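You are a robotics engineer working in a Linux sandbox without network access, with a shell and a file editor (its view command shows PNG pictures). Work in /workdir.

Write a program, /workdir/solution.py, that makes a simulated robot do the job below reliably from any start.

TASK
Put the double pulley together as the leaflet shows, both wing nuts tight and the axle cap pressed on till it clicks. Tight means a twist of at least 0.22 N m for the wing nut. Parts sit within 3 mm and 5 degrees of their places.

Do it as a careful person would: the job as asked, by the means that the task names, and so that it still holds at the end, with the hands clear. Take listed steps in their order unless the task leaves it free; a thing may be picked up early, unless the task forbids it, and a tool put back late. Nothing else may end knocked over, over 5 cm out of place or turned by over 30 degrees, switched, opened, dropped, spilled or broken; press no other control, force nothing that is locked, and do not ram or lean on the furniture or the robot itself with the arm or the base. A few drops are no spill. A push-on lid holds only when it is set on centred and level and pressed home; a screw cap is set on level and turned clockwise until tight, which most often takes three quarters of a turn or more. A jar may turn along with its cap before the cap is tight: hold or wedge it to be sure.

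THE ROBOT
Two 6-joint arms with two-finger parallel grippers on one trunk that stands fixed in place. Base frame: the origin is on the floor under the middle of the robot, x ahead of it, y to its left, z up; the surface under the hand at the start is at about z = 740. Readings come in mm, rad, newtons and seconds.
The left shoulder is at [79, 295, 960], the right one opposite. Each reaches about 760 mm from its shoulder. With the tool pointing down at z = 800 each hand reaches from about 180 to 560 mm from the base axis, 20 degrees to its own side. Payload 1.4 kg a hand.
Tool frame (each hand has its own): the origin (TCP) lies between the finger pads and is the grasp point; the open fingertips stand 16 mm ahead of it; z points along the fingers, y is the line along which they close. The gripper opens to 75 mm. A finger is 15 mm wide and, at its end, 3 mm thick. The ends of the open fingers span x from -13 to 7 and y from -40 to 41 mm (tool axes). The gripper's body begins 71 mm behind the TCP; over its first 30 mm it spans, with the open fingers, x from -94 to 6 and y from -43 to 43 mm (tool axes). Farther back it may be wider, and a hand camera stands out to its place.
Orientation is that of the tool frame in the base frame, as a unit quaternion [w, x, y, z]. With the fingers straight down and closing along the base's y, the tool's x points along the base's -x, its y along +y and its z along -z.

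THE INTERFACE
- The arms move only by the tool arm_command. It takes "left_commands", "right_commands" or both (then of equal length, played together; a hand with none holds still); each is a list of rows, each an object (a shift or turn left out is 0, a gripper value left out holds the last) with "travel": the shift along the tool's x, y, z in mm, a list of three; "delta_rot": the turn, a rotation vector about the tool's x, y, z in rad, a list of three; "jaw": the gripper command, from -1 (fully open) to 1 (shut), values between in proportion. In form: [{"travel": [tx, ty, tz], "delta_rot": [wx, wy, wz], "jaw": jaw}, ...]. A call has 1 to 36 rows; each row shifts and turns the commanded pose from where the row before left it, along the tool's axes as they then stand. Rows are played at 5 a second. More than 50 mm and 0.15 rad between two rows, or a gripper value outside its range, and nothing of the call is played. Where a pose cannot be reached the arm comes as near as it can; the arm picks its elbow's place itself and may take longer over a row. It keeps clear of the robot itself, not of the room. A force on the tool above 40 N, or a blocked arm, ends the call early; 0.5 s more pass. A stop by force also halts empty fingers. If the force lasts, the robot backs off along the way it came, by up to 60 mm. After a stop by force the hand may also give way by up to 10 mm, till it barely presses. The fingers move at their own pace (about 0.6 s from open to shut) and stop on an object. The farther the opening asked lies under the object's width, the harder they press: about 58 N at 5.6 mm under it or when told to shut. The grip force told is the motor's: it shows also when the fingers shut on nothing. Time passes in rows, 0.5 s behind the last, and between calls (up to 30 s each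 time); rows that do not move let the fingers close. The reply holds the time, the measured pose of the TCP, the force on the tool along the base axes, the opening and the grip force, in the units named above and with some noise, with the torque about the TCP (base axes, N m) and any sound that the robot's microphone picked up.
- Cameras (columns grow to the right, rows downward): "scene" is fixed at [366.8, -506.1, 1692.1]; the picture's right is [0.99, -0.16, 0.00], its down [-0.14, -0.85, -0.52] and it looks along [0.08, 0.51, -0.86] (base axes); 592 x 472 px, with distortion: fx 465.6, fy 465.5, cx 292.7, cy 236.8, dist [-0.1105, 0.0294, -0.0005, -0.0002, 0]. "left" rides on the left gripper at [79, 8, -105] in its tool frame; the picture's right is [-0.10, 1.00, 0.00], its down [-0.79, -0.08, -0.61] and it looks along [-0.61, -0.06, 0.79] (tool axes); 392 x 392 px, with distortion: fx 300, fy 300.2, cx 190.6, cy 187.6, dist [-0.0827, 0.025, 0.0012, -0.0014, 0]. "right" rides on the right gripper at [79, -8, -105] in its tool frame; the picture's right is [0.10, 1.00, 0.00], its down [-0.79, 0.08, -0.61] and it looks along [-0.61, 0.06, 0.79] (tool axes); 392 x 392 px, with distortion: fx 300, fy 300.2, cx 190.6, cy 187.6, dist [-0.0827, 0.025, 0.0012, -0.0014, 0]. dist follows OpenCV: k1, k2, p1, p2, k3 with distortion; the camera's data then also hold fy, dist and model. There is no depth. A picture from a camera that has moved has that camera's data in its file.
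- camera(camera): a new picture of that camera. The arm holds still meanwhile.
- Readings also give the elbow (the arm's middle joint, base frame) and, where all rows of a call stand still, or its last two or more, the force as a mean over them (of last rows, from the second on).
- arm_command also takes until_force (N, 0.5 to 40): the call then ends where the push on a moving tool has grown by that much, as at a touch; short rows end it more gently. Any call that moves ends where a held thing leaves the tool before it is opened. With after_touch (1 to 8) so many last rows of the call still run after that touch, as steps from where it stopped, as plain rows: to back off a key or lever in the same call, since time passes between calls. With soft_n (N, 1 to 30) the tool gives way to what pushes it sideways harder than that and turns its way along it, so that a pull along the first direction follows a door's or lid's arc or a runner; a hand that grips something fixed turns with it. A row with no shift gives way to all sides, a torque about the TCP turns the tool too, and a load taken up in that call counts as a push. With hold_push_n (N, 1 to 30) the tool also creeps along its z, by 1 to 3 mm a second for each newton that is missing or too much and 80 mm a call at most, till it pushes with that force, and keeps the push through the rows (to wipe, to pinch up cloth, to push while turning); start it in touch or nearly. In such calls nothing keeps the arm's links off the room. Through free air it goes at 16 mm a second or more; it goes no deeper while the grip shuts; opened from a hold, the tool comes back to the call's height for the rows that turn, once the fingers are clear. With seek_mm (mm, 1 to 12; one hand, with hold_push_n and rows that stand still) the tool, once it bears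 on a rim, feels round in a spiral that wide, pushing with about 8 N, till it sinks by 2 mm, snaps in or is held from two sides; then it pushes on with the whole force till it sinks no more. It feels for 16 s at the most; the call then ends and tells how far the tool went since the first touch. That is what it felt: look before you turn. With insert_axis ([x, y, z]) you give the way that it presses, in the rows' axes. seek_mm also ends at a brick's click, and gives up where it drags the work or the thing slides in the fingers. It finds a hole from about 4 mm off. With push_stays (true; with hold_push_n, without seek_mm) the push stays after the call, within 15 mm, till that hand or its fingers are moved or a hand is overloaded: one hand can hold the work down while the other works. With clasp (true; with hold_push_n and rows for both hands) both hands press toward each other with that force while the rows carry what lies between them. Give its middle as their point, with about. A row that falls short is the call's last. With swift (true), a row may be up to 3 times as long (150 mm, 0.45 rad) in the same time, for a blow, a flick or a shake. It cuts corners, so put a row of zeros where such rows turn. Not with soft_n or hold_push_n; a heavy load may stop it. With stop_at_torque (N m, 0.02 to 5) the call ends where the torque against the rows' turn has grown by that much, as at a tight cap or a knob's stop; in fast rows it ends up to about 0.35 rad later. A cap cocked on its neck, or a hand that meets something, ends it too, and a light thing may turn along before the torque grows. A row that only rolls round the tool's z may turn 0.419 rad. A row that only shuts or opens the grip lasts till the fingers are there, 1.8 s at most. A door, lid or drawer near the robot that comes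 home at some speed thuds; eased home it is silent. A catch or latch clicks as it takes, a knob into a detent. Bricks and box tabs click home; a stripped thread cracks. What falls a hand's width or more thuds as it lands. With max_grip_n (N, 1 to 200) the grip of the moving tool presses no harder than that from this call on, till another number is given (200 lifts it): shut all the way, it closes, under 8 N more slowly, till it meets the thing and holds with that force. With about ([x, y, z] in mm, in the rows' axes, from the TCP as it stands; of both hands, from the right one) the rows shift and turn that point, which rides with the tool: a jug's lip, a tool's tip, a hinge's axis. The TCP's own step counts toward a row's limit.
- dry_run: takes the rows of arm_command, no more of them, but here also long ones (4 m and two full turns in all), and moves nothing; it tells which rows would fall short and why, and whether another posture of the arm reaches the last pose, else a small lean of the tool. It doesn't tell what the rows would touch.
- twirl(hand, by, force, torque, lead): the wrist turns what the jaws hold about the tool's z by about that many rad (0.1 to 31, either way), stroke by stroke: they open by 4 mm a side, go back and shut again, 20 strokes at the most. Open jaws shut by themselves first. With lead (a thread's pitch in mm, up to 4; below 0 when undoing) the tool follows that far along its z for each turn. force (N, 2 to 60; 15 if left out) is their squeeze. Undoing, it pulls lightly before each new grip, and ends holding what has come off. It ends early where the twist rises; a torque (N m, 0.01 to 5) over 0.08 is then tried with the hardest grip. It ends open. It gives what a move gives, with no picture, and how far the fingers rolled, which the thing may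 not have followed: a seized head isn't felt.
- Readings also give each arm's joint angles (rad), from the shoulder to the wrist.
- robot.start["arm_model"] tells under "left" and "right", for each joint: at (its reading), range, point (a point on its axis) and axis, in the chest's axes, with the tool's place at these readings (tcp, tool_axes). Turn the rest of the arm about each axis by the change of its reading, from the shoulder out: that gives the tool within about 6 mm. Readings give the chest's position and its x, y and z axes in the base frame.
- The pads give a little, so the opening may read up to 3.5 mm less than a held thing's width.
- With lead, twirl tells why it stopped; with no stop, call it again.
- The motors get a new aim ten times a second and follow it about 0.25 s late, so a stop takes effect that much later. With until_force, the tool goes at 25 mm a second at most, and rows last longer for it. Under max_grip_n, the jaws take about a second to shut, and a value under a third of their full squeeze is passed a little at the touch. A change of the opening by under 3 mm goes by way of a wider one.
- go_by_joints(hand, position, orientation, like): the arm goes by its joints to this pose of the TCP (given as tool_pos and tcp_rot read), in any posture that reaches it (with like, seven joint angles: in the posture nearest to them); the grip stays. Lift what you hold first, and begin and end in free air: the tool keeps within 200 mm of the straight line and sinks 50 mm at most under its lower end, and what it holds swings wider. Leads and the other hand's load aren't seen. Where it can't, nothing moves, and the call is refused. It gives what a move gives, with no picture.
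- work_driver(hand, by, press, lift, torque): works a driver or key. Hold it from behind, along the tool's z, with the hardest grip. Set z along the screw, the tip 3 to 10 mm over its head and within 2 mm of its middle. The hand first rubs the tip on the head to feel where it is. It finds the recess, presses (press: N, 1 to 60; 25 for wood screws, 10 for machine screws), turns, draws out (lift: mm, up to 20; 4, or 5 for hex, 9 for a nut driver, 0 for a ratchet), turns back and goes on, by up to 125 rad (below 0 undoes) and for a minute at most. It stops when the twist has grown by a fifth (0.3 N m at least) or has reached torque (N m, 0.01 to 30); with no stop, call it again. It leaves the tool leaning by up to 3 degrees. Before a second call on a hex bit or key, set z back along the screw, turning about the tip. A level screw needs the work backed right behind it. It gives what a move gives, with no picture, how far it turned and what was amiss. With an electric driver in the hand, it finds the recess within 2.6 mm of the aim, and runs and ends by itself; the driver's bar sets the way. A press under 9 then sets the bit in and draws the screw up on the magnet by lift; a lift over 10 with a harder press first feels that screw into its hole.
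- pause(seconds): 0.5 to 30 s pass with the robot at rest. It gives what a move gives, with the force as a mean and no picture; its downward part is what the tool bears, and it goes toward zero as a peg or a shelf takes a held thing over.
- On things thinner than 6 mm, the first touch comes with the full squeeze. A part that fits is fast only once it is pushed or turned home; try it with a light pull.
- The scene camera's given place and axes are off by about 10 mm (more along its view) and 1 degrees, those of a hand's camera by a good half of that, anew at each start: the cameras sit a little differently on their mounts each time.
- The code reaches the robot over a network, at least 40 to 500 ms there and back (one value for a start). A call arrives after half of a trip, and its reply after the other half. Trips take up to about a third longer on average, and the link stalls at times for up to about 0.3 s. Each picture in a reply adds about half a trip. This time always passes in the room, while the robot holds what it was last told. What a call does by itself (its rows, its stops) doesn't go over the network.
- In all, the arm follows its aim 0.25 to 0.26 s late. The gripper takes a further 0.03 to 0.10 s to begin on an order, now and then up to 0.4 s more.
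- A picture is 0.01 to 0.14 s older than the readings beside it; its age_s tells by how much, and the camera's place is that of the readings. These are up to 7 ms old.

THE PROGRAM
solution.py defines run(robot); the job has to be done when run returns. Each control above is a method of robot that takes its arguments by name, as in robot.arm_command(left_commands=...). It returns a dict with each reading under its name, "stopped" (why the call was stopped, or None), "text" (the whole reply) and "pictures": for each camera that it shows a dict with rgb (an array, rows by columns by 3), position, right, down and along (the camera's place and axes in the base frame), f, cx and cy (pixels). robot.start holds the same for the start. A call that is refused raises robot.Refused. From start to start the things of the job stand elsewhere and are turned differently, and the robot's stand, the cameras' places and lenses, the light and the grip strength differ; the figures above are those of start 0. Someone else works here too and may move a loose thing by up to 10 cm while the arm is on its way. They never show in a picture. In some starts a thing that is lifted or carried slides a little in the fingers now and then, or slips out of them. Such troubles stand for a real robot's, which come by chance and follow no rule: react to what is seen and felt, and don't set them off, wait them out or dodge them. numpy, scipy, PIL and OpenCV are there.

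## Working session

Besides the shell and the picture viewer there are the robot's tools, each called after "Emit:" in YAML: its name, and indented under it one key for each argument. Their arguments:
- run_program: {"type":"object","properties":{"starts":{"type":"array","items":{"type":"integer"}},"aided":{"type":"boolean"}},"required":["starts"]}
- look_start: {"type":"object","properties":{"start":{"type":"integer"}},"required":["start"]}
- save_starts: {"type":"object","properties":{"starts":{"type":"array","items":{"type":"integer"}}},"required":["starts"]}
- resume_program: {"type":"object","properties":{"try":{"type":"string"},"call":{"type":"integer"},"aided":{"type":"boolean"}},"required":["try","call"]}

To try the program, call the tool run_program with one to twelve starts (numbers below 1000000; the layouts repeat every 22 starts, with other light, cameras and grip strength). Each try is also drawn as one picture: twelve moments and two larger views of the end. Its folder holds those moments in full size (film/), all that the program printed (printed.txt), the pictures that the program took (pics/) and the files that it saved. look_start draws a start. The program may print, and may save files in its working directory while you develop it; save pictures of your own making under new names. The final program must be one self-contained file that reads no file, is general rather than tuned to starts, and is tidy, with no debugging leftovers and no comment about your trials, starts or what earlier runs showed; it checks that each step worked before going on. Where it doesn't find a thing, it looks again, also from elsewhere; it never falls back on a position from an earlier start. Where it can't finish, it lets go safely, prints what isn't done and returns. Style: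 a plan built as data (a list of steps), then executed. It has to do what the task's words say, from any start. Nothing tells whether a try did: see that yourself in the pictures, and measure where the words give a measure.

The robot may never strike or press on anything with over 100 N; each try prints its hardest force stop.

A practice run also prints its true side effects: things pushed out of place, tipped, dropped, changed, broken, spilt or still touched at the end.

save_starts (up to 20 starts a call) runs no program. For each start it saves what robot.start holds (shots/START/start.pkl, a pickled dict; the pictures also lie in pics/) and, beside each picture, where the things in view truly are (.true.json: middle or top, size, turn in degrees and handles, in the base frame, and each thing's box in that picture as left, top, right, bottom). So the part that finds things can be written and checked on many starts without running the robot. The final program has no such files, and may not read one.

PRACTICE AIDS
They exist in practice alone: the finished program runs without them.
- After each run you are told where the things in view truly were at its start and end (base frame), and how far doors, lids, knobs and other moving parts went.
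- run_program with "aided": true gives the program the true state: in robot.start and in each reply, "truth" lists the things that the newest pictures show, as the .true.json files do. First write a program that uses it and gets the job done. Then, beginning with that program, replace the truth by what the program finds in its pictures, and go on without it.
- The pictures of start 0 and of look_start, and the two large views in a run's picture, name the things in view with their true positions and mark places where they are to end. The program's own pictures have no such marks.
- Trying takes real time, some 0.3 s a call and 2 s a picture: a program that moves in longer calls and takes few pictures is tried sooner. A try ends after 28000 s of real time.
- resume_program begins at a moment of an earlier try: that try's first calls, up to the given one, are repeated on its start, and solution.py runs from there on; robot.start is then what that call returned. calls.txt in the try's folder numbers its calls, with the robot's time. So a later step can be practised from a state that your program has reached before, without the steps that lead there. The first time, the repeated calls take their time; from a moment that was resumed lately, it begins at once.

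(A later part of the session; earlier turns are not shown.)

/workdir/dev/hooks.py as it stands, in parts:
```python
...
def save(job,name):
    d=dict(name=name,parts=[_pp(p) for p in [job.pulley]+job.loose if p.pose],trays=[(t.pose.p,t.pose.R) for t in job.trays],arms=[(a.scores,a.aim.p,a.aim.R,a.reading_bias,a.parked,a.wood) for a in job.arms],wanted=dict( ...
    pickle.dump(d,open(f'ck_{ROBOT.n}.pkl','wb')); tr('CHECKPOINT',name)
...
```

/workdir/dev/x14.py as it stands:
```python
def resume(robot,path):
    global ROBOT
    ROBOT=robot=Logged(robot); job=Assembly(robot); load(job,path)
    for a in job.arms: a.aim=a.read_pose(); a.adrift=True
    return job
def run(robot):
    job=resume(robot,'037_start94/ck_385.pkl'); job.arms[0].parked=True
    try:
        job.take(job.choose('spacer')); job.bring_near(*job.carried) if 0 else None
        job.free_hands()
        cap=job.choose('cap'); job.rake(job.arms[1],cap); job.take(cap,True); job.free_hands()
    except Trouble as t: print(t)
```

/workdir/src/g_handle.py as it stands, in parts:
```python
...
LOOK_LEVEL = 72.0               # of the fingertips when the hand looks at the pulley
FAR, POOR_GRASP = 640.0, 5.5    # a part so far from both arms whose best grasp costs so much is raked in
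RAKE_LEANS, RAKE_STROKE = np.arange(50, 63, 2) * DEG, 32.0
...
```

```bash
cd /workdir; cat src/f_grasp.py src/h_fasten.py src/i_plan.py
```

```text
# --------------------------------------------------------------------------- choosing grasps

@dataclass(frozen=True)
class Grip:
    width: float                # across which the fingers close
    tip: float                  # height of the fingertips over the part's underside
    lengthwise: bool = False    # the pads must lie along the part's length
    lead: float = 0.35          # by which the part gets ahead of the hand as it is set on a post


GRIPS = {
    "frame": Grip(8, 24), "spacer": Grip(16, 0), "wheel": Grip(52, 0), "cap": Grip(18, 0),
    "wing nut": Grip(16, 0, True, 0.9), "eye plate": Grip(59, -8, True, 0.9), "cheek plate": Grip(59, -8, True, 0.9),
}
CAMERA_BODY, CAMERA_SIZE = np.array([81.5, 0.0, -128.0]), 22.0
LEANS = np.array([0, 6, 11, 18, 25, 32, 38, 43, 47, 51, 54, 56]) * DEG
SLIGHT_LEAN = 12 * DEG
STEEP_LEAN = 53 * DEG           # beyond this the camera comes close to the table
RELEASE = 12.0                  # by how much the fingers open to let go


def clearance(tool, width, opening, obstacles):
    """Roughly how far the fingers and the camera stay from obstacles, given by their top edges."""
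    local = tool.inverse()(obstacles)
    x, y, z = local.T
    up = TIP - z
    outside = opening / 2 + 3 + np.maximum(0.28 * up, 0.42 * up - 10)
    fingers = np.max([x - 7, (z - 22 - x) * 0.7, -up, (np.abs(y) - outside) * 0.9, width / 2 - 3 - np.abs(y)], 0)
    return min(fingers.min(), np.linalg.norm(local - CAMERA_BODY, axis=1).min() - CAMERA_SIZE)


@dataclass
class Grasp:
    arm: Arm
    held: Pose                  # the part, seen from the tool
    width: float
    tip: float
    opening: float              # of the fingers on their way down
    makeshift: bool             # good enough to shift the part, but not to fit it
    cost: float

    def tool_for(self, pose):
        return pose @ self.held.inverse()

    def centre(self):
        """Takes it that the part lies midway between the fingers."""
        across = at_height(self.arm.pose.R[:, 1], 0) @ self.arm.pose.R
        self.held = self.held + across * -self.held.p[1] / across[1]

    def cost_at(self, pose, obstacles):
        """What speaks against setting the part down at a pose."""
        return grasp_cost(self.arm, self.tool_for(pose), self.width, self.width + RELEASE, obstacles)


def grasp_cost(arm, tool, width, opening, obstacles):
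    """Small for a tool pose that is well within reach and clear of other things."""
    room = arm.room(tool)
    if room < 0:
        return np.inf
    tight = max(0.0, 5 - clearance(tool, width, opening, obstacles))
    return 0.06 * tight ** 2 + 2.5 * max(0.0, 0.22 - room)


def approaches(part, outward):
    """Headings, leans and side leans from which a part can be gripped, and how askew it then lies."""
    headings = outward + np.arange(-110, 111, 10) * DEG
    if not GRIPS[part.kind].lengthwise:
        return [(heading, lean, 0, 0) for heading in headings for lean in LEANS]
    ways = [(part.pose.yaw + turn, lean, side * DEG, 0) for turn in (0, np.pi) for lean in LEANS
            for side in ((0,) if part.kind == "wing nut" else (0, 5, -5, 10, -10))]
    if part.kind == "wing nut":
        ways += [(heading, lean, 0, abs(wrapped(heading - part.pose.yaw, np.pi)))
                 for heading in headings for lean in LEANS[LEANS > SLIGHT_LEAN]]
    return ways


def grasps(arms, part, obstacles):
    """The ways to take hold of a part, the best one first. In a tray's corner it is nipped just above the rim."""
    grip, found = GRIPS[part.kind], []
    styles = [(grip.tip, 18, 0.45, 0), (grip.tip, 10, 0.45, 0.15), (grip.tip, 18, 0.8, 0.7)]
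    over_rim = TRAY_RIM + 0.5 - part.pose.p[2]
    if 10 < over_rim < part.solids[0].top - 1:
        styles.append((over_rim, 10, 0.45, 1.5))
    for arm in arms:
        outward = arm.bearing_of(part.pose.p)
        for heading, lean, side, skew in approaches(part, outward):
            axes = attitude(heading, lean) @ spin(0, side)
            effort = 2 * (lean + abs(side)) + (lean > SLIGHT_LEAN) + 7 * max(0, lean - STEEP_LEAN)
            effort += skew + 0.1 * abs(wrapped(heading - outward))
            for tip, spare, depth, penalty in styles:
                height = tip + TIP * np.cos(lean) + 6.5 * np.sin(lean)
                tool = Pose(part.pose.p + height * UP - depth * TIP * at_height(axes[:, 2], 0), axes)
                opening = min(FULL_OPENING, max(grip.width, 38 * np.sin(skew)) + spare)
                cost = grasp_cost(arm, tool, grip.width, opening, obstacles) + effort + penalty + apart(tool.p, arm.base.p) / 1000
                if cost < np.inf:
                    makeshift = lean > SLIGHT_LEAN or tip > grip.tip
                    found.append(Grasp(arm, tool.inverse() @ part.pose, grip.width, tip, opening, makeshift, cost))
    return sorted(found, key=lambda grasp: grasp.cost)


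# --------------------------------------------------------------------------- nuts and cap

STACK_TOP = 40.0                # level of the cheek plate's face over the frame's underside
NUT_START, CAP_START = 47.0, 42.0       # levels of a nut and of the cap when they are just set on
SEATED, TIGHT = 0.12, 0.28      # N m, beyond what the wrist reads while the nut runs freely
WING_ROOM = 52.0                # opening at which the fingers pass round the wings


class Assembly(Handling):
    """Adds the skills that fasten the pulley."""

    def see_nut(self, arm, post):
        """The level of the nut on a post and the bearing of its wings, or None if it has no nut."""
        view = arm.look()
        self.refit_pulley(view, self.pulley)

        def fit(level, wings):
            return fit_outline([view], SHAPES["wing nut"], Pose(self.on_post(post, level), spin(2, wings)), 0.5, 6 * DEG)

        guesses = product(np.arange(STACK_TOP, NUT_START + 1), np.arange(0, 180, 12) * DEG)
        level, wings = max(guesses, key=lambda guess: fit(*guess)[1])
        pose, strength = fit(level, wings)
        _, _, red, yellow = tones(view.colours(pose([6 * AROUND + SHAPES["wing nut"][0].top * UP])))
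        bare_plate = np.mean(red - yellow.clip(0) > 0.2) > 0.42
        return (level, pose.yaw) if strength > GOOD_FIT and not bare_plate else None

    def start_nut(self, post):
        """Sets a wing nut on a post and turns it into the thread."""
        if not (self.may_be_on("wing nut") and self.see_nut(self.hover(post, WING_ROOM), post)):
            part = self.choose("wing nut")
            grasp = self.take(part)
            arm = grasp.arm
            turn = arm.bearing_of(self.on_post(post)) + 70 * DEG - grasp.tool_for(self.pulley.pose).heading
            self.find_post(part, grasp, Pose([post * POST_SPACING, 0, NUT_START], spin(2, turn)), POST_TOP[post])
            start = arm.aimed
            arm.move([arm.as_read(Pose(start.p, spin(2, -angle) @ start.R)) for angle in np.linspace(0, 150, 20)[1:] * DEG])
            arm.shift(4 * UP)
            self.let_go(arm)
            self.loose.remove(part)
            if not self.see_nut(arm, post):
                raise Lost("the wing nut is not on its post")
        self.wanted["wing nut"] -= 1

    def hold_ring(self, arm, end):
        """Nips the eye plate's ring at one end, leaning well out of the other hand's way, and straightens the pulley."""
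        ring = max(self.pulley.fitted, key=lambda solid: end * solid.circles[:, 0].mean() * (not solid.hole))
        (x, radius), inward = ring.circles[0], self.pulley.pose.yaw + (np.pi if end > 0 else 0)
        tips, obstacles = self.pulley.pose([x + end, 0, ring.bottom - 6]), self.obstacles(self.pulley)
        poses = [Pose(tips, attitude(inward, lean * DEG)) @ Pose([0, 0, -TIP]) for lean in (51, 49, 47)]
        pose = min(poses, key=lambda pose: grasp_cost(arm, pose, 2 * radius, 2 * radius + 20, obstacles))
        arm.fly(pose + 40 * UP, 2 * radius + 20)
        for height in (12, 0):
            arm.steer(pose + height * UP)
        arm.set_jaws(0)
        if abs(arm.opening - 2 * radius + 1) > 3:
            raise Lost("the fingers did not close on the eye plate's ring")
        now = self.pulley.pose
        straight = Pose(at_height(WORK_SPOT, now.p[2]), spin(2, np.sign(now.yaw) * np.pi / 2))
        if apart(now(np.outer([-1, 1], [POST_SPACING, 0, 0])), straight(np.outer([-1, 1], [POST_SPACING, 0, 0]))).max() > 10:
            held = arm.pose.inverse() @ now
            arm.steer(straight @ held.inverse(), travel=4)
            arm.relax()
            self.pulley.pose = (arm.pose @ held).standing(TABLE)

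    def wring(self, arm, ahead, idle):
        """Turns a gripped nut on in small steps, till it is tight or the wrist is at its end. Gives the twist."""
        arm.set_jaws(0)
        twists = [0.0, 0.0]
        while np.median(twists[-3:]) < TIGHT and wrapped(arm.pose.heading - ahead) > -100 * DEG and len(twists) < 50:
            arm.shift(np.zeros(3), turn=-np.interp(twists[-1] - TIGHT, [-0.1, 0, 0.1], [6, 3, 1]) * DEG * UP)
            twists.append(arm.torque - idle)
        arm.relax()
        return np.median(twists[-3:])

    def run_down(self, arm, post, level, wings):
        """Turns a nut clockwise, half a turn for each grip, till it is tight. The fingertips first feel for the plate."""
        arm.steer(self.upright(post, STACK_TOP + 7))
        if not arm.touch_down(16):
            raise Lost("the fingers do not find the cheek plate")
        height = arm.pose.p[2] + 5.5
        centre = at_height(self.on_post(post), height)
        arm.steer(Pose(centre, attitude(0.0)))
        ahead, twist, idling = arm.bearing_of(centre), SEATED * (level < STACK_TOP + 3), [0.06]
        start = ahead + 10 * DEG + wrapped(wings - ahead - 10 * DEG, np.pi)
        for _ in range(20):
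            arm.twist(Pose(centre, attitude(start)), WING_ROOM, 0.42)
            centre[2] += 0.7 * (height - arm.pose.p[2])
            if twist < SEATED and arm.twist(Pose(centre, attitude(ahead - 90 * DEG)), 0, 0.3, stop_at_torque=0.33):
                idling.append(arm.torque)
            else:
                twist = self.wring(arm, ahead, max(np.median(idling), 0.04))
            if arm.opening < GRIPS["wing nut"].width - 4:
                raise Lost("the fingers did not close on the wing nut")
            if twist >= TIGHT:
                return
            start = min(wrapped(arm.pose.heading - ahead), -70 * DEG) + ahead + np.pi
        raise Trouble("the wing nut does not get tight")

    def tighten(self, post):
        """Screws a wing nut down and tight while the other hand holds the pulley."""
        if self.wanted["wing nut"]:
            self.start_nut(post)
        arm = self.hover(post, WING_ROOM)
        holder = self.other(arm)
        self.refit_pulley(arm.look(), self.pulley)
        arm.shift(12 * UP)
        self.hold_ring(holder, -post)
        arm.steer(self.upright(post, LOOK_LEVEL))
        seen = self.see_nut(arm, post)
        if not seen:
            self.wanted["wing nut"], self.seat = 1, None
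            raise Lost("the wing nut has come off its post")
        self.run_down(arm, post, *seen)
        arm.set_jaws(WING_ROOM)
        arm.shift(HOVER * UP, travel=12)
        holder.relax()
        holder.set_jaws(holder.opening + 20)
        holder.shift(-25 * holder.pose.R[:, 2])
        holder.park()
        seen = self.see_nut(arm, post)
        if not seen or seen[0] > STACK_TOP + 2:
            raise Trouble("the wing nut is not down on the plate")

    def set_cap(self):
        for arm in self.arms:
            arm.clicks = 0
        self.slip_on("cap", 0, CAP_START)

    def press_cap(self):
        """Grips the cap, which sits on the axle, with the fingertips clear of the plate and presses till it clicks."""
        arm = self.hover(0, GRIPS["cap"].width + 18)
        self.refit_pulley(arm.look(), self.pulley)
        for level in (17, 6):
            arm.steer(self.upright(0, STACK_TOP + level))
        arm.set_jaws(0)
        if abs(arm.opening - GRIPS["cap"].width + 1) > 3:
            raise Lost("the fingers did not close on the cap")
        arm.press(45)
        arm.set_jaws(GRIPS["cap"].width + RELEASE)
        arm.shift(HOVER * UP, travel=12)
        if not any(arm.clicks for arm in self.arms):
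            raise Trouble("the cap did not click")
        self.refit_pulley(arm.look(), self.pulley)


# --------------------------------------------------------------------------- the plan

@dataclass(frozen=True)
class Step:
    text: str
    skill: callable
    arguments: tuple = ()


PLAN = [
    Step("stand the frame between the arms", Assembly.set_out_frame),
    Step("put a lower spacer on the first post", Assembly.slip_on, ("spacer", -1, 4)),
    Step("put a lower spacer on the second post", Assembly.slip_on, ("spacer", 1, 4)),
    Step("put the lower wheel on the axle", Assembly.slip_on, ("wheel", 0, 4)),
    Step("lay the eye plate on", Assembly.slip_on, ("eye plate", 0, 18)),
    Step("put an upper spacer on the first post", Assembly.slip_on, ("spacer", -1, 22)),
    Step("put an upper spacer on the second post", Assembly.slip_on, ("spacer", 1, 22)),
    Step("put the upper wheel on the axle", Assembly.slip_on, ("wheel", 0, 22)),
    Step("lay the cheek plate on", Assembly.slip_on, ("cheek plate", 0, 36)),
    Step("start a wing nut on the first post", Assembly.start_nut, (-1,)),
    Step("start a wing nut on the second post", Assembly.start_nut, (1,)),
    Step("tighten the first wing nut", Assembly.tighten, (-1,)),
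    Step("tighten the second wing nut", Assembly.tighten, (1,)),
    Step("set the cap on the axle", Assembly.set_cap),
    Step("press the cap till it clicks", Assembly.press_cap),
]
ATTEMPTS = 5


def carry_out(job, step):
    """Does one step. After any trouble the hands are freed and the table is surveyed anew for the next go."""
    job.seat = None
    for attempt in range(ATTEMPTS):
        try:
            if attempt or not job.surveys:
                job.survey()
            step.skill(job, *step.arguments)
            return True
        except Trouble as trouble:
            print(f"Trying to {step.text}: {trouble}.")
            job.free_hands()
    return False


def run(robot):
    job, steps = Assembly(robot), list(PLAN)
    while steps and carry_out(job, steps[0]):
        steps.pop(0)
    try:
        for arm in job.arms:
            arm.park()
    except Trouble as trouble:
        print(f"While withdrawing: {trouble}.")
    if steps:
        print("Not done: " + "; ".join(step.text for step in steps) + ".")
    else:
        print("The pulley is put together, its wing nuts are tight and its cap has clicked.")
```

```bash
cd /workdir; cat src/a_geometry.py src/b_arm.py
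```

```text
"""Puts the double pulley together as its leaflet shows.

Both hands first survey the table. The survey finds the parts and also calibrates each
arm and its camera. The frame is then set where both hands reach it, and the steps of
PLAN (at the end of the file) are carried out, each one checked before the next.

Lengths are in mm, angles in rad, forces in N; places are in the robot's base frame.
"""
from collections import Counter
from contextlib import suppress
from dataclasses import dataclass, field, replace
from itertools import permutations, product

import cv2
import numpy as np
from scipy import ndimage, spatial
from scipy.spatial.transform import Rotation

DEG = np.pi / 180


class Trouble(Exception):
    """A step did not work out."""


class Lost(Trouble):
    """A part is not where it was last seen."""


# --------------------------------------------------------------------------- geometry

UP = np.array([0.0, 0.0, 1.0])
FINGERS_DOWN = np.diag([-1.0, 1.0, -1.0])


def spin(axis, angle):
    """Rotation matrix about base axis 0, 1 or 2, or a stack of them."""
    angle = np.asarray(angle, float)
    i, j, k = axis, (axis + 1) % 3, (axis + 2) % 3
    matrix = np.zeros(angle.shape + (3, 3))
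    matrix[..., i, i] = 1
    matrix[..., j, j] = matrix[..., k, k] = np.cos(angle)
    matrix[..., k, j] = np.sin(angle)
    matrix[..., j, k] = -np.sin(angle)
    return matrix


def rotation(vector):
    return Rotation.from_rotvec(vector).as_matrix()


def rotation_vector(matrix):
    return Rotation.from_matrix(matrix).as_rotvec()


def direction(angle):
    """Level unit vector(s) at that angle from the x axis."""
    angle = np.asarray(angle, float)
    return np.stack([np.cos(angle), np.sin(angle), np.zeros_like(angle)], -1)


def bearing(vector):
    return np.arctan2(vector[1], vector[0])


def wrapped(angle, period=2 * np.pi):
    return (angle + period / 2) % period - period / 2


def apart(a, b):
    """Level distance between points."""
    return np.linalg.norm(np.asarray(a)[..., :2] - np.asarray(b)[..., :2], axis=-1)


def at_height(point, z):
    return np.array([point[0], point[1], z], float)


def attitude(heading, lean=0.0, toward=None):
    """Fingers down, the camera looking along heading, the fingertips leant toward a bearing."""
    toward = heading if toward is None else toward
    return spin(2, toward) @ spin(1, -lean) @ spin(2, heading - toward) @ FINGERS_DOWN


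class Pose:
    """A place p and axes R; pose @ pose chains two, pose(points) maps points."""

    def __init__(self, p, R=np.eye(3)):
        self.p, self.R = np.array(p, float), np.array(R, float)

    def __matmul__(self, other):
        return Pose(self.p + self.R @ other.p, self.R @ other.R)

    def __call__(self, points):
        return np.asarray(points, float) @ self.R.T + self.p

    def __add__(self, shift):
        return Pose(self.p + shift, self.R)

    def inverse(self):
        return Pose(-self.R.T @ self.p, self.R.T)

    def steps_to(self, goal, count):
        turn = rotation_vector(goal.R @ self.R.T)
        return [Pose(self.p + share * (goal.p - self.p), rotation(share * turn) @ self.R)
                for share in np.arange(1, count + 1) / count]

    def standing(self, z):
        """The same place and turn, but upright and at that height."""
        return Pose(at_height(self.p, z), spin(2, self.yaw))

    @property
    def yaw(self):
        return bearing(self.R[:, 0])

    @property
    def heading(self):
        """Of a tool: the way that its camera looks."""
        return bearing(self.R[:, 1]) - np.pi / 2


def distinct(poses):
    """The poses without those that are much like an earlier one."""
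    kept = []
    for pose in poses:
        if all(np.linalg.norm(pose.p - other.p) > 3 or abs(wrapped(pose.yaw - other.yaw)) > 3 * DEG for other in kept):
            kept.append(pose)
    return kept


def rectangle(half):
    """Points all round a level rectangle about the origin."""
    corners = np.array([[1, 1], [-1, 1], [-1, -1], [1, -1], [1, 1]]) * half
    return np.array([np.interp(np.arange(0, 4, 1 / 80), range(5), column) for column in [*corners.T, np.zeros(5)]]).T


def least_squares(residuals, x, rounds=1, step=1e-3):
    """Gauss-Newton steps with a numerical Jacobian."""
    for _ in range(rounds):
        now = residuals(x)
        jacobian = np.array([residuals(x + d) - now for d in np.eye(len(x)) * step]).T / step
        x = x - np.linalg.solve(jacobian.T @ jacobian, jacobian.T @ now)
    return x


# --------------------------------------------------------------------------- the arms

UPPER_ARM, FOREARM, WRIST = 264.0, np.array([-60.0, 0.0, 245.0]), 74.0
SHOULDER_OUT, HAND = 20.0, np.array([44.0, 0.0, 166.3])
JOINT_LOW = np.array([-2.4, -1.50, 0.45, -1.50, -1.45, -2.0])
JOINT_HIGH = np.array([2.4, 2.00, 3.00, 1.50, 1.45, 2.0])
TIP = 16.0                      # the fingertips' lead over the grasp point
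FULL_OPENING = 75.0
OPEN_TIPS = np.array([[6.0, -39.15, 15.7], [6.0, 39.15, 15.7]])     # the corners that the camera sees
ROW_TRAVEL, ROW_TURN, ROWS_PER_CALL = 45.0, 0.14, 36
CRUISE = 850.0                  # height of the tool on its way across the table

# What calibration finds out about an arm: (usual value, spread) of each figure.
ERROR_MODEL = {
    "zero": (np.zeros(6), np.array([0.7, 1.2, 1.2, 3, 3, 3]) * DEG),
    "sag": (np.array([0.08, -0.12, 0.95, 0.2]) * DEG, np.array([0.02, 0.04, 0.15, 0.1]) * DEG),
    "shift": (np.zeros(3), np.full(3, 4.0)),
    "tilt": (np.array([0.25, -0.55]) * DEG, np.full(2, 0.3 * DEG)),
    "camera_shift": (np.zeros(3), np.full(3, 5.0)),
    "camera_turn": (np.zeros(3), np.full(3, 0.5 * DEG)),
}
ERROR_COUNT = sum(len(usual) for usual, _ in ERROR_MODEL.values())
MID_POSTURE = np.array([0.0, 0.8, 1.6, 0.74, 0.0, 0.0])


def forward(q):
    """Place and axes of the tool, seen from the arm's base, for joint angles q (one set or a stack)."""
    axes = spin(2, q[..., 0])
    place = axes @ [SHOULDER_OUT, 0, 0]
    for bend, link in ((q[..., 1], [0, 0, UPPER_ARM]), (q[..., 2], FOREARM),
                       (q[..., 3] - np.pi, [0, 0, -WRIST])):
        axes = axes @ spin(1, bend)
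        place = place + axes @ link
    axes = axes @ spin(0, q[..., 4]) @ FINGERS_DOWN @ spin(2, q[..., 5])
    return place + axes @ HAND, axes


def wrist_angles(axes):
    """Pitch, side lean and roll of tool axes that are given in the arm's own plane."""
    pitch, side = np.arctan2(axes[0, 2], -axes[2, 2]), np.arcsin(np.clip(axes[1, 2], -1, 1))
    rest = (spin(1, -pitch) @ spin(0, side) @ FINGERS_DOWN).T @ axes
    return pitch, side, np.arctan2(rest[1, 0], rest[0, 0])


def joints_for(base, pose):
    """Joint angles for a tool pose; the elbow comes out straight where it is too far."""
    pose = base.inverse() @ pose
    wrist = pose(-HAND)
    swing = bearing(wrist)
    pitch, side, roll = wrist_angles(spin(2, -swing) @ pose.R)
    out = np.hypot(*wrist[:2]) - WRIST * np.sin(pitch) - SHOULDER_OUT
    up = wrist[2] + WRIST * np.cos(pitch)
    forearm = np.linalg.norm(FOREARM)
    cosine = (out ** 2 + up ** 2 - UPPER_ARM ** 2 - forearm ** 2) / (2 * UPPER_ARM * forearm)
    bend = np.arccos(np.clip(cosine, -1, 1))
    shoulder = np.arctan2(out, up) - np.arctan2(forearm * np.sin(bend), UPPER_ARM + forearm * np.cos(bend))
    elbow = bend + np.arctan2(-FOREARM[0], FOREARM[2])
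    return np.array([swing, shoulder, elbow, np.pi - pitch - shoulder - elbow, side, roll])


def joint_errors(q, errors):
    """How far the links truly stand from the motors' readings: zero points and sag."""
    shoulder, elbow = q[..., 1], q[..., 1] + q[..., 2]
    pitch = np.pi - elbow - q[..., 3]
    on_elbow = 1.55 * np.sin(pitch) + 0.0186 * (FOREARM[2] * np.sin(elbow) + FOREARM[0] * np.cos(elbow)) - 4.5
    on_shoulder = on_elbow + 0.0294 * UPPER_ARM * np.sin(shoulder) - 4.0
    total = np.broadcast_to(errors["zero"], q.shape).copy()
    total[..., 1:5] += errors["sag"] * np.stack([on_shoulder, on_elbow, np.sin(pitch), np.sin(q[..., 4])], -1)
    return total


class Arm:
    """One arm with its hand. Poses are true ones unless they are called read or aim."""

    def __init__(self, robot, name):
        self.robot, self.name = robot, name
        self.side = side = 1 if name == "left" else -1
        self.base = Pose([60, 300 * side, 960])
        self.mount = Pose([79.2, 7.75 * side, -104.7], Rotation.from_matrix(np.array(
            [[-0.0974 * side, 0.9952, 0], [-0.7867, -0.077 * side, -0.6125],
             [-0.6096, -0.0597 * side, 0.7905]]).T).as_matrix())
        self.set_errors(np.zeros(ERROR_COUNT))
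        self.reply = robot.start
        self.reading_bias, self.wood = np.zeros(3), np.zeros(3)
        self.aim = self.read_pose()
        self.parked, self.adrift, self.clicks = False, False, 0

    # Calibration

    def set_errors(self, scores):
        """Takes the arm's errors as multiples of their spreads."""
        self.scores, self.errors, at = np.array(scores), {}, 0
        for key, (usual, spread) in ERROR_MODEL.items():
            self.errors[key] = usual + spread * scores[at:at + len(usual)]
            at += len(usual)
        tilt = rotation(np.r_[self.errors["tilt"] * [self.side, 1], 0])
        drift = tilt @ forward(MID_POSTURE + self.errors["zero"])[0] - forward(MID_POSTURE)[0]
        self.true_base = Pose(self.base.p + self.errors["shift"] - drift, tilt)
        self.true_mount = Pose(self.mount.p + self.errors["camera_shift"],
                               rotation(self.errors["camera_turn"]) @ self.mount.R)

    def true_tool(self, q):
        place, axes = forward(q + joint_errors(q, self.errors))
        return self.true_base(place), self.true_base.R @ axes

    def read_joints_for(self, pose):
        true = joints_for(self.true_base, pose)
        return true - joint_errors(true - joint_errors(true, self.errors), self.errors)

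    def as_read(self, pose):
        return self.base @ Pose(*forward(self.read_joints_for(pose)))

    def room(self, pose):
        """How far the joints stay from their working limits; below zero is out of reach."""
        q = self.read_joints_for(pose)
        return min((q - JOINT_LOW).min(), (JOINT_HIGH - q).min())

    # Readings

    def read_pose(self):
        w, x, y, z = self.reply[f"{self.name}_tcp_rot"]
        return Pose(self.reply[f"{self.name}_tool_pos"] + self.reading_bias,
                    Rotation.from_quat([x, y, z, w]).as_matrix())

    @property
    def pose(self):
        return Pose(*self.true_tool(joints_for(self.base, self.read_pose())))

    @property
    def aimed(self):
        """The pose in which the tool would come to rest without friction or load."""
        return Pose(*self.true_tool(joints_for(self.base, self.aim)))

    @property
    def opening(self):
        return self.reply[f"{self.name}_width"]

    @property
    def force(self):
        return np.array(self.reply[f"{self.name}_force"])

    @property
    def torque(self):
        """With which something resists a clockwise turn of the hand."""
        return self.reply[f"{self.name}_moment"][2]

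    def bearing_of(self, point):
        return bearing(point - self.base.p)

    def look(self):
        picture = self.robot.camera(camera=self.name)["pictures"][self.name]
        axes = np.array([picture["right"], picture["down"], picture["along"]]).T
        tool = Pose(picture["position"], Rotation.from_matrix(axes).as_matrix()) @ self.mount.inverse()
        self.reading_bias += 0.3 * (tool.p - self.read_pose().p)
        return View(self, picture, joints_for(self.base, tool))

    # Motion

    def play(self, aims, opening=None, **options):
        """Plays one row for each aim. Tells whether all were played without a stop."""
        self.parked = False
        for first in range(0, len(aims), ROWS_PER_CALL):
            rows, before = [], self.aim
            for aim in aims[first:first + ROWS_PER_CALL]:
                step, self.aim = self.aim.inverse() @ aim, aim
                rows.append({"travel": step.p.round(4).tolist(),
                             "delta_rot": rotation_vector(step.R).round(7).tolist()})
                if opening is not None:
                    rows[-1]["jaw"] = float(np.clip(1 - 2 * opening / FULL_OPENING, -1, 1))
            try:
                self.reply = self.robot.arm_command(**{f"{self.name}_commands": rows}, **options)
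            except self.robot.Refused as refusal:
                self.aim = before
                raise Trouble(f"the {self.name} arm refused a move: {refusal}") from refusal
            stopped, heard = self.reply["stopped"], str(self.reply.get("heard"))
            self.clicks += "snap" in heard or "click" in heard
            if stopped or "out of reach" in self.reply["text"]:
                self.aim, self.adrift = self.read_pose(), True
            if stopped and "left the tool" in stopped:
                raise Trouble("a part has slipped out of the fingers")
            if stopped:
                return False
        return True

    def move(self, aims, opening=None):
        """Plays rows that are not meant to be stopped, and comes to rest.

        An outstretched arm sways, so it goes more slowly and rests longer; where
        it is stopped for lagging though nothing pushes on it, it goes on.
        """
        for _ in range(3):
            stretch = [1 / joints_for(self.base, aim)[2] for aim in [self.aim, *aims]]
            aims = [step for start, goal, change in zip([self.aim, *aims], aims, np.diff(stretch))
                    for step in start.steps_to(goal, int(abs(change) / 0.09) + 1)]
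            if self.play(aims + aims[-1:] * (4 if stretch[-1] > 1.1 else 1), opening):
                return
            if "blocked" not in self.reply["stopped"] or np.linalg.norm(self.force) > 8:
                break
            aims = aims[np.argmin([np.linalg.norm(aim.p - self.aim.p) for aim in aims]):]
            aims = self.aim.steps_to(aims[0], 3) + aims[1:]
        raise Trouble(f"the {self.name} arm was {self.reply['stopped']}")

    def to_polar(self, pose):
        offset = pose.p - self.base.p
        swing = bearing(offset)
        return np.r_[swing, np.hypot(*offset[:2]), offset[2], wrist_angles(spin(2, -swing) @ pose.R)]

    def from_polar(self, polar):
        swing, out, up, pitch, side, roll = polar
        return Pose(self.base.p + out * direction(swing) + up * UP,
                    spin(2, swing) @ spin(1, -pitch) @ spin(0, side) @ FINGERS_DOWN @ spin(2, roll))

    def route(self, start, goal, travel, turn=ROW_TURN):
        """Aims that lead round the arm's base from one pose to another, easing in and out."""
        a, b = self.to_polar(start), self.to_polar(goal)
        change = np.abs(b - a)
        length = np.linalg.norm([change[0] * max(a[1], b[1]), change[1], change[2]])
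        count = int(1.35 * max(length / travel, (change[0] + np.linalg.norm(change[3:])) / turn)) + 1
        share = np.arange(1, count + 1) / count
        aims = []
        for part in share - 0.3 * np.sin(2 * np.pi * share) / (2 * np.pi):
            polar = a + part * (b - a)
            while self.read_joints_for(self.from_polar(polar))[2] < JOINT_LOW[2] - 0.04 and polar[1] > 200:
                polar[1] -= 1
            aims.append(self.as_read(self.from_polar(polar)))
        return aims

    def go(self, *goals, travel=ROW_TRAVEL, opening=None):
        """Moves through free air by way of these poses."""
        start, aims = self.aimed, []
        for goal in goals:
            aims += self.route(start, goal, travel)
            start = goal
        self.move(aims, opening)

    def rise(self):
        if self.pose.p[2] < CRUISE - 15:
            self.go(Pose(at_height(self.pose.p, CRUISE), self.pose.R), travel=25)

    def renew_aim(self):
        """Rows only add up, so the robot's aim drifts from ours; naming the pose outright puts that right."""
        x, y, z, w = Rotation.from_matrix(self.aim.R).as_quat()
        with suppress(self.robot.Refused):
            self.reply = self.robot.go_by_joints(hand=self.name, position=self.aim.p.tolist(), orientation=[w, x, y, z],
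                                                 like=list(self.reply[f"{self.name}_joint angles"]))
            self.adrift = False

    def fly(self, goal, opening=None):
        """Rises clear of everything on the table, crosses it and comes down to a pose."""
        self.rise()
        if self.adrift:
            self.renew_aim()
        self.go(Pose(at_height(goal.p, max(CRUISE, goal.p[2] + 12)), goal.R), goal, travel=35, opening=opening)

    def steer(self, goal, travel=10.0, level=False):
        """Moves the aim by what the tool is short of the goal, which also takes up friction."""
        now, wanted = self.read_pose(), self.as_read(goal)
        shift, turn = wanted.p - now.p, rotation_vector(wanted.R @ now.R.T)
        self.shift(at_height(shift, 0) if level else shift, travel, turn)

    def shift(self, shift, travel=10.0, turn=np.zeros(3)):
        count = int(max(np.linalg.norm(shift) / travel, np.linalg.norm(turn) / ROW_TURN)) + 1
        self.move(self.aim.steps_to(Pose(self.aim.p + shift, rotation(turn) @ self.aim.R), count))

    def lag(self):
        """How far the tool stays above its aim; this grows as it presses on something."""
        return self.read_pose().p[2] - self.aim.p[2]

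    def touch_down(self, most):
        """Goes on down till the tool bears lightly on something. Tells whether it does."""
        free = self.lag()
        for _ in range(int(np.ceil(most / 4))):
            self.shift(-4 * UP, travel=2.1)
            if self.lag() > free + 3:
                return True
        return False

    def feel_round(self):
        """Lets a held part that bears on a post's top feel for the post in a spiral."""
        self.play([self.aim] * 2, hold_push_n=4, seek_mm=4, insert_axis=(-UP @ self.pose.R).round(4).tolist())
        self.aim, self.adrift = self.read_pose(), True

    def press(self, depth):
        """Sinks the aim below a tool that bears on something, till that clicks or the aim is so deep."""
        free, clicks = self.lag(), self.clicks
        while self.clicks == clicks and self.lag() < free + depth and self.force[2] < 28:
            self.shift(-6 * UP, travel=3.1)
        self.shift(-6 * UP, travel=3.1)
        self.shift((self.lag() - free) * UP)

    def relax(self):
        """Takes the aim back to where the tool is, so that it neither pushes nor twists."""
        now = self.read_pose()
        self.shift(now.p - self.aim.p, turn=rotation_vector(now.R @ self.aim.R.T))

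    def set_jaws(self, opening):
        self.move([self.aim], opening)

    def twist(self, goal, opening, turn, **options):
        """Sets the jaws, then turns the hand briskly to a pose. Tells whether nothing stopped it."""
        aims = self.route(self.aimed, goal, ROW_TRAVEL, turn)
        return self.play([self.aim] + aims + aims[-1:], opening, swift=True, **options)

    def park(self):
        if not self.parked:
            self.fly(self.from_polar([45 * DEG * self.side, 270, -40, 0, 0, 0]), FULL_OPENING)
            self.parked = self.adrift = True
```

```bash
cd /workdir; sed -i 's/^FAR, POOR_GRASP = 640.0, 5.5 /FAR, POOR_GRASP = 640.0, 4.9 /' src/g_handle.py; grep -n "POOR_GRASP" src/g_handle.py; dev/mk.sh dev/x14.py; cat dev/wrap.py | head -80; cat dev/hooks.py | head -120
```

```text
8:FAR, POOR_GRASP = 640.0, 4.9    # a part so far from both arms whose best grasp costs so much is raked in
227:                if apart(part.pose.p, arm.base.p) > FAR and (not found or found[0].cost > POOR_GRASP):


# ---- development wrapper
import pickle, time, os, sys, traceback
np.set_printoptions(precision=2, suppress=True, linewidth=220)
class Logged:
    def __init__(s, robot):
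        s.r = robot; s.start = robot.start; s.Refused = robot.Refused; s.n = 0
        s.f = open('log.pkl', 'wb'); pickle.dump(('start', None, robot.start), s.f); s.truth = robot.start.get('truth'); s.time = 0
    def __getattr__(s, name):
        def call(**k):
            r = getattr(s.r, name)(**k); s.n += 1; s.truth = r.get('truth', s.truth); s.time = r.get('time', s.time)
            pickle.dump((name, k, r), s.f); s.f.flush(); return r
        return call

START=int(os.getcwd().split('start')[-1].split('_')[0])
KIND={'pulley frame':'frame','brass spacer':'spacer','pulley wheel':'wheel','axle cap':'cap','wing nut':'wing nut','eye plate':'eye plate','cheek plate':'cheek plate'}
TRACE=open('trace.txt','w'); ROBOT=None
def tr(*a): print(f'[{ROBOT.n} {ROBOT.time:.0f}s]',*a,file=TRACE,flush=True)
def truepose(t):
    p=Pose(at_height(t['centre'],t['foot_top_z'][0]),spin(2,t['yaw']*DEG))
    return p@Pose([7.5,0,0]) if t['name']=='eye plate' else p
def _overlay(v,solids,pose,covers,name,k=2):
    im=cv2.resize(v.rgb,None,fx=k,fy=k,interpolation=cv2.INTER_CUBIC); P,N=visible_edges(v,solids,pose,covers)
    for u in (v.pixels(P)+.5)*k-.5: cv2.circle(im,(int(u[0]*16),int(u[1]*16)),14,(0,255,0),-1,cv2.LINE_AA,4)
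    cv2.imwrite(name+'.jpg',im[:,:,::-1],[1,85])
_fit=fit_outline; os.makedirs('ov',exist_ok=True)
def fit_outline(views,solids,pose,reach=4.0,turn=0.0,rise=0.0,covers=()):
    p,s=_fit(views,solids,pose,reach,turn,rise,covers)
    if reach==0.6: tr('   sits s=%.2f'%s); _overlay(views[0],solids,p,covers,f'ov/{ROBOT.n:04d}_sits')
    return p,s
def _log(view,part,p0,p,s,covers,tag):
    tr('   fit',part.kind,p.p,'%.1f'%np.degrees(p.yaw),'d',p.p-p0.p,'%.1f'%np.degrees(wrapped(p.yaw-p0.yaw)),'s=%.2f'%s,tag)
    _overlay(view,part.solids,p,covers,f'ov/{ROBOT.n:04d}_{part.kind.replace(" ","")}')
_bo=best_outline
def best_outline(view,part,guesses,reach,rise=0.0,covers=()):
    p,s=_bo(view,part,guesses,reach,rise,covers)
    if reach!=4: _log(view,part,guesses[len(guesses)//2],p,s,covers,{2:'WIDE'}.get(reach,''))
    return p,s
_play=Arm.play
def _p(a,aims,opening=None,**o):
    try: return _play(a,aims,opening,**o)
    finally:
        r=a.reply; P=a.pose
        tr('     ',a.name[0],[f.name for f in traceback.extract_stack(limit=8) if f.name not in('move','shift','go','g','set_jaws','_p')][-1],len(aims),P.p,'h%.1f'%np.degrees(P.heading),'lag',a.read_pose().p-a.aim.p,'F',a.force,'Mz',r[a.name+'_moment'][2],'w',a.opening,(r['stopped'] or '')[:110],[l[:200] for l in r['text'].split('\n') if 'reach' in l or 'heard' in l] or '')
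Arm.play=_p
def traced(cls,*names):
    for n in names:
        def w(f=getattr(cls,n),n=n):
            def g(s,*a,**k):
                tr(n,*[x.kind if isinstance(x,Part) else f'{x.arm.name} held {x.held.p} lean {np.degrees(np.arccos(-x.held.R[2,2])):.0f} cost {x.cost:.2f}' if isinstance(x,Grasp) else x for x in a if not isinstance(x,(Pose,View,Arm)) and not callable(x)])
                return f(s,*a,**k)
            return g
        setattr(cls,n,w())
def _pp(p): return (p.kind,p.pose.p,p.pose.R,[(x.circles,x.bottom,x.top,x.hole) for x in p.fitted],p.merit)
def save(job,name):
    d=dict(name=name,parts=[_pp(p) for p in [job.pulley]+job.loose if p.pose],trays=[(t.pose.p,t.pose.R) for t in job.trays],arms=[(a.scores,a.aim.p,a.aim.R,a.reading_bias,a.parked,a.wood) for a in job.arms],wanted=dict(job.wanted),seat=job.seat and (job.seat.p,job.seat.R),duds=job.duds,surveys=job.surveys)
    pickle.dump(d,open(f'ck_{ROBOT.n}.pkl','wb')); tr('CHECKPOINT',name)
def load(job,path):
    d=pickle.load(open(glob.glob('/workdir/runs/'+path)[0],'rb'))
    job.pulley,*job.loose=[Part(k,Pose(p,R),[Solid(*x) for x in f],*(m or [0.7])) for k,p,R,f,*m in d['parts']]; job.trays=[Tray(Pose(p,R)) for p,R in d['trays']]; job.surveys=d.get('surveys',1); job.calibrated=True
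    job.wanted=Counter(d.get('wanted',KIT)); job.duds=d.get('duds',[]); job.seat=d.get('seat') and Pose(*d['seat'])
    for a,(sc,p,R,b,pk,w) in zip(job.arms,d['arms']): a.set_errors(sc); a.aim=Pose(p,R); a.reading_bias=b; a.parked=pk; a.wood=w
import glob
traced(Handling,'rake','pick_up','put_down','line_up','find_post','slide_down','free_hands')
traced(Assembly,'hold_ring','wring'); traced(Arm,'feel_round')
def tt(): tr('TRUTH',[(t['name'][:9],t['centre'][:2],t['yaw'],t['foot_top_z']) for t in ROBOT.truth or [] if apart(t['centre'],WORK_SPOT)<100])
_sn=Assembly.see_nut
def see_nut(s,a,p):
    r=_sn(s,a,p); tr('NUT',r and (r[0],round(np.degrees(r[1])))); tt(); return r
Assembly.see_nut=see_nut
_sv=Handling.survey
def survey(s):
    try: _sv(s)
    finally:
        tr('SURVEY',*[f'{p.kind} {p.pose.p.round().astype(int)} {np.degrees(p.pose.yaw):.0f} m{p.merit:.2f};' for p in [s.pulley]+s.loose if p.pose]); save(s,'survey')
Handling.survey=survey
_co=carry_out; T0=time.time()
def carry_out(job,step):
    tr('STEP',step.text); ok=_co(job,step); tt(); save(job,f'{step.text} {ok} real {time.time()-T0:.0f}'); return ok
_print=print
def print(*a,**k):
    _print(*a,**k)
    if 'file' not in k: tr('PRINT',*a); tt()
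```

Emit:
resume_program:
  try: "037_start94"
  call: 385

```text
start 94: the program ran to its end; ended at 634 s after 12 calls; force stops 0; side effects: none; picture: runs/038_start94/film.png
truly, at the start (base frame, mm): pulley frame middle [529.0, 136.0, 766.0], turned -19.0 degrees; pulley wheel middle [586.0, -205.0, 750.0], turned 91.0 degrees; cheek plate middle [558.0, 383.0, 760.0], turned -92.0 degrees; eye plate middle [453.0, 388.0, 760.0], turned -92.0 degrees; brass spacer middle [649.0, 27.0, 747.0], turned -43.0 degrees; brass spacer middle [640.0, 73.0, 747.0], turned 71.0 degrees; pulley wheel middle [410.0, 33.0, 746.0], turned 35.0 degrees; brass spacer middle [482.0, -407.0, 747.0], turned -122.0 degrees; brass spacer middle [684.0, -167.0, 747.0], turned 0.0 degrees; wing nut middle [359.0, 212.0, 750.0], turned -170.0 degrees; wing nut middle [441.0, -60.0, 750.0], turned -175.0 degrees; axle cap middle [696.0, -256.0, 747.0], turned 81.0 degrees; plate tray middle [508.0, 381.0, 749.0], turned -92.0 degrees; wheel tray middle [498.0, -215.0, 747.0], turned -87.0 degrees
truly, at the end (base frame, mm): pulley frame middle [302.0, -5.0, 766.0], turned 89.0 degrees; cheek plate middle [558.0, 383.0, 760.0], turned -92.0 degrees; eye plate middle [302.0, 2.0, 760.0], turned -91.0 degrees; pulley wheel middle [302.0, -5.0, 750.0], turned -33.0 degrees; brass spacer middle [301.0, -56.0, 769.0], turned -113.0 degrees; brass spacer middle [750.0, -209.0, 747.0], turned -14.0 degrees; wing nut middle [359.0, 212.0, 750.0], turned -170.0 degrees; wing nut middle [441.0, -60.0, 750.0], turned -175.0 degrees; axle cap middle [696.0, -256.0, 747.0], turned 81.0 degrees; wheel tray middle [498.0, -215.0, 747.0], turned -87.0 degrees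; plate tray middle [508.0, 381.0, 749.0], turned -92.0 degrees; double pulley leaflet middle [813.0, 144.0, 873.0], turned -96.0 degrees
the spacer is not where it was
```

```bash
cd /workdir/runs/038_start94; cat trace.txt; ls . ov pics; cat printed.txt
```

```text
[0 0s] rake spacer
[1 607s]       r rise 4 [299.8  -55.06 849.87] h-4.9 lag [ 1.24  1.54 -0.09] F [-0.9 -0.1 -0.5] Mz 0.0 w 26.8  
[3 615s]       r fly 31 [ 741.72 -207.06  799.82] h-82.0 lag [-0.18  0.48  4.18] F [-0.2  0.6  1.4] Mz 0.01 w 0.0  
[4 615s]    fit spacer [ 752.5  -210.08  740.  ] 0.0 d [ 2.7  -0.53  0.  ] 0.0 s=0.60 
[5 617s]       r steer 6 [ 743.23 -207.16  778.24] h-82.5 lag [-1.38  1.5   0.96] F [-0.9 -0.5  0. ] Mz 0.02 w 0.0  
[6 618s]       r steer 5 [ 744.94 -207.49  774.76] h-82.7 lag [-0.91  2.09  1.99] F [0.5 0.3 0.2] Mz 0.03 w 0.0  
[7 621s]       r rake 11 [ 748.07 -207.78  762.14] h-82.8 lag [2.39 1.89 9.29] F [-0.9  0.   0.9] Mz -0.01 w 0.0  
[8 624s]       r rake 12 [ 712.38 -210.94  749.04] h-83.0 lag [-1.38  2.85 -3.91] F [ 1.  -0.3 -0.6] Mz 0.01 w 0.0  
[9 626s]       r rake 6 [ 713.69 -210.72  775.75] h-82.8 lag [-0.08  2.95 -5.4 ] F [ 1.2 -0.5  0.3] Mz 0.02 w 0.0  
[9 626s] pick_up spacer right held [ 8.23  0.   13.86] lean 51 cost 3.45
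[10 628s]       r rise 5 [ 712.5  -209.26  842.09] h-82.9 lag [-1.25  1.47 -7.83] F [-0.2  0.3 -1.6] Mz -0.03 w 0.0  
[11 633s]       r fly 24 [ 713.64 -214.99  791.6 ] h17.2 lag [ 2.13 -0.08  4.5 ] F [-0.1 -0.8 -0.7] Mz -0.01 w 34.1  
[12 633s]    fit spacer [ 721.28 -216.73  740.  ] 0.0 d [ 4.47 -3.49  0.  ] 0.0 s=0.29 
[12 633s]    fit spacer [ 714.91 -223.64  740.  ] 0.0 d [ 0.47 -0.01  0.  ] 0.0 s=0.32 WIDE
[12 633s] PRINT the spacer is not where it was
[12 633s] TRUTH []
.:
calls.txt
film
film.png
log.pkl
ov
pics
printed.txt
solution.py
trace.txt

ov:
0004_spacer.jpg
0012_spacer.jpg

pics:
430_right.json
430_right.png
434_right.json
434_right.png
442_right.json
442_right.png
the spacer is not where it was
```

```bash
cd /workdir/runs/038_start94; python -c "
from PIL import Image
a=[Image.open('ov/0004_spacer.jpg'),Image.open('ov/0012_spacer.jpg')]
m=Image.new('RGB',(1568,784)); m.paste(a[0],(0,0)); m.paste(a[1],(784,0)); m.save('/workdir/tmp/m.png')"
```

```text
(no output)
```

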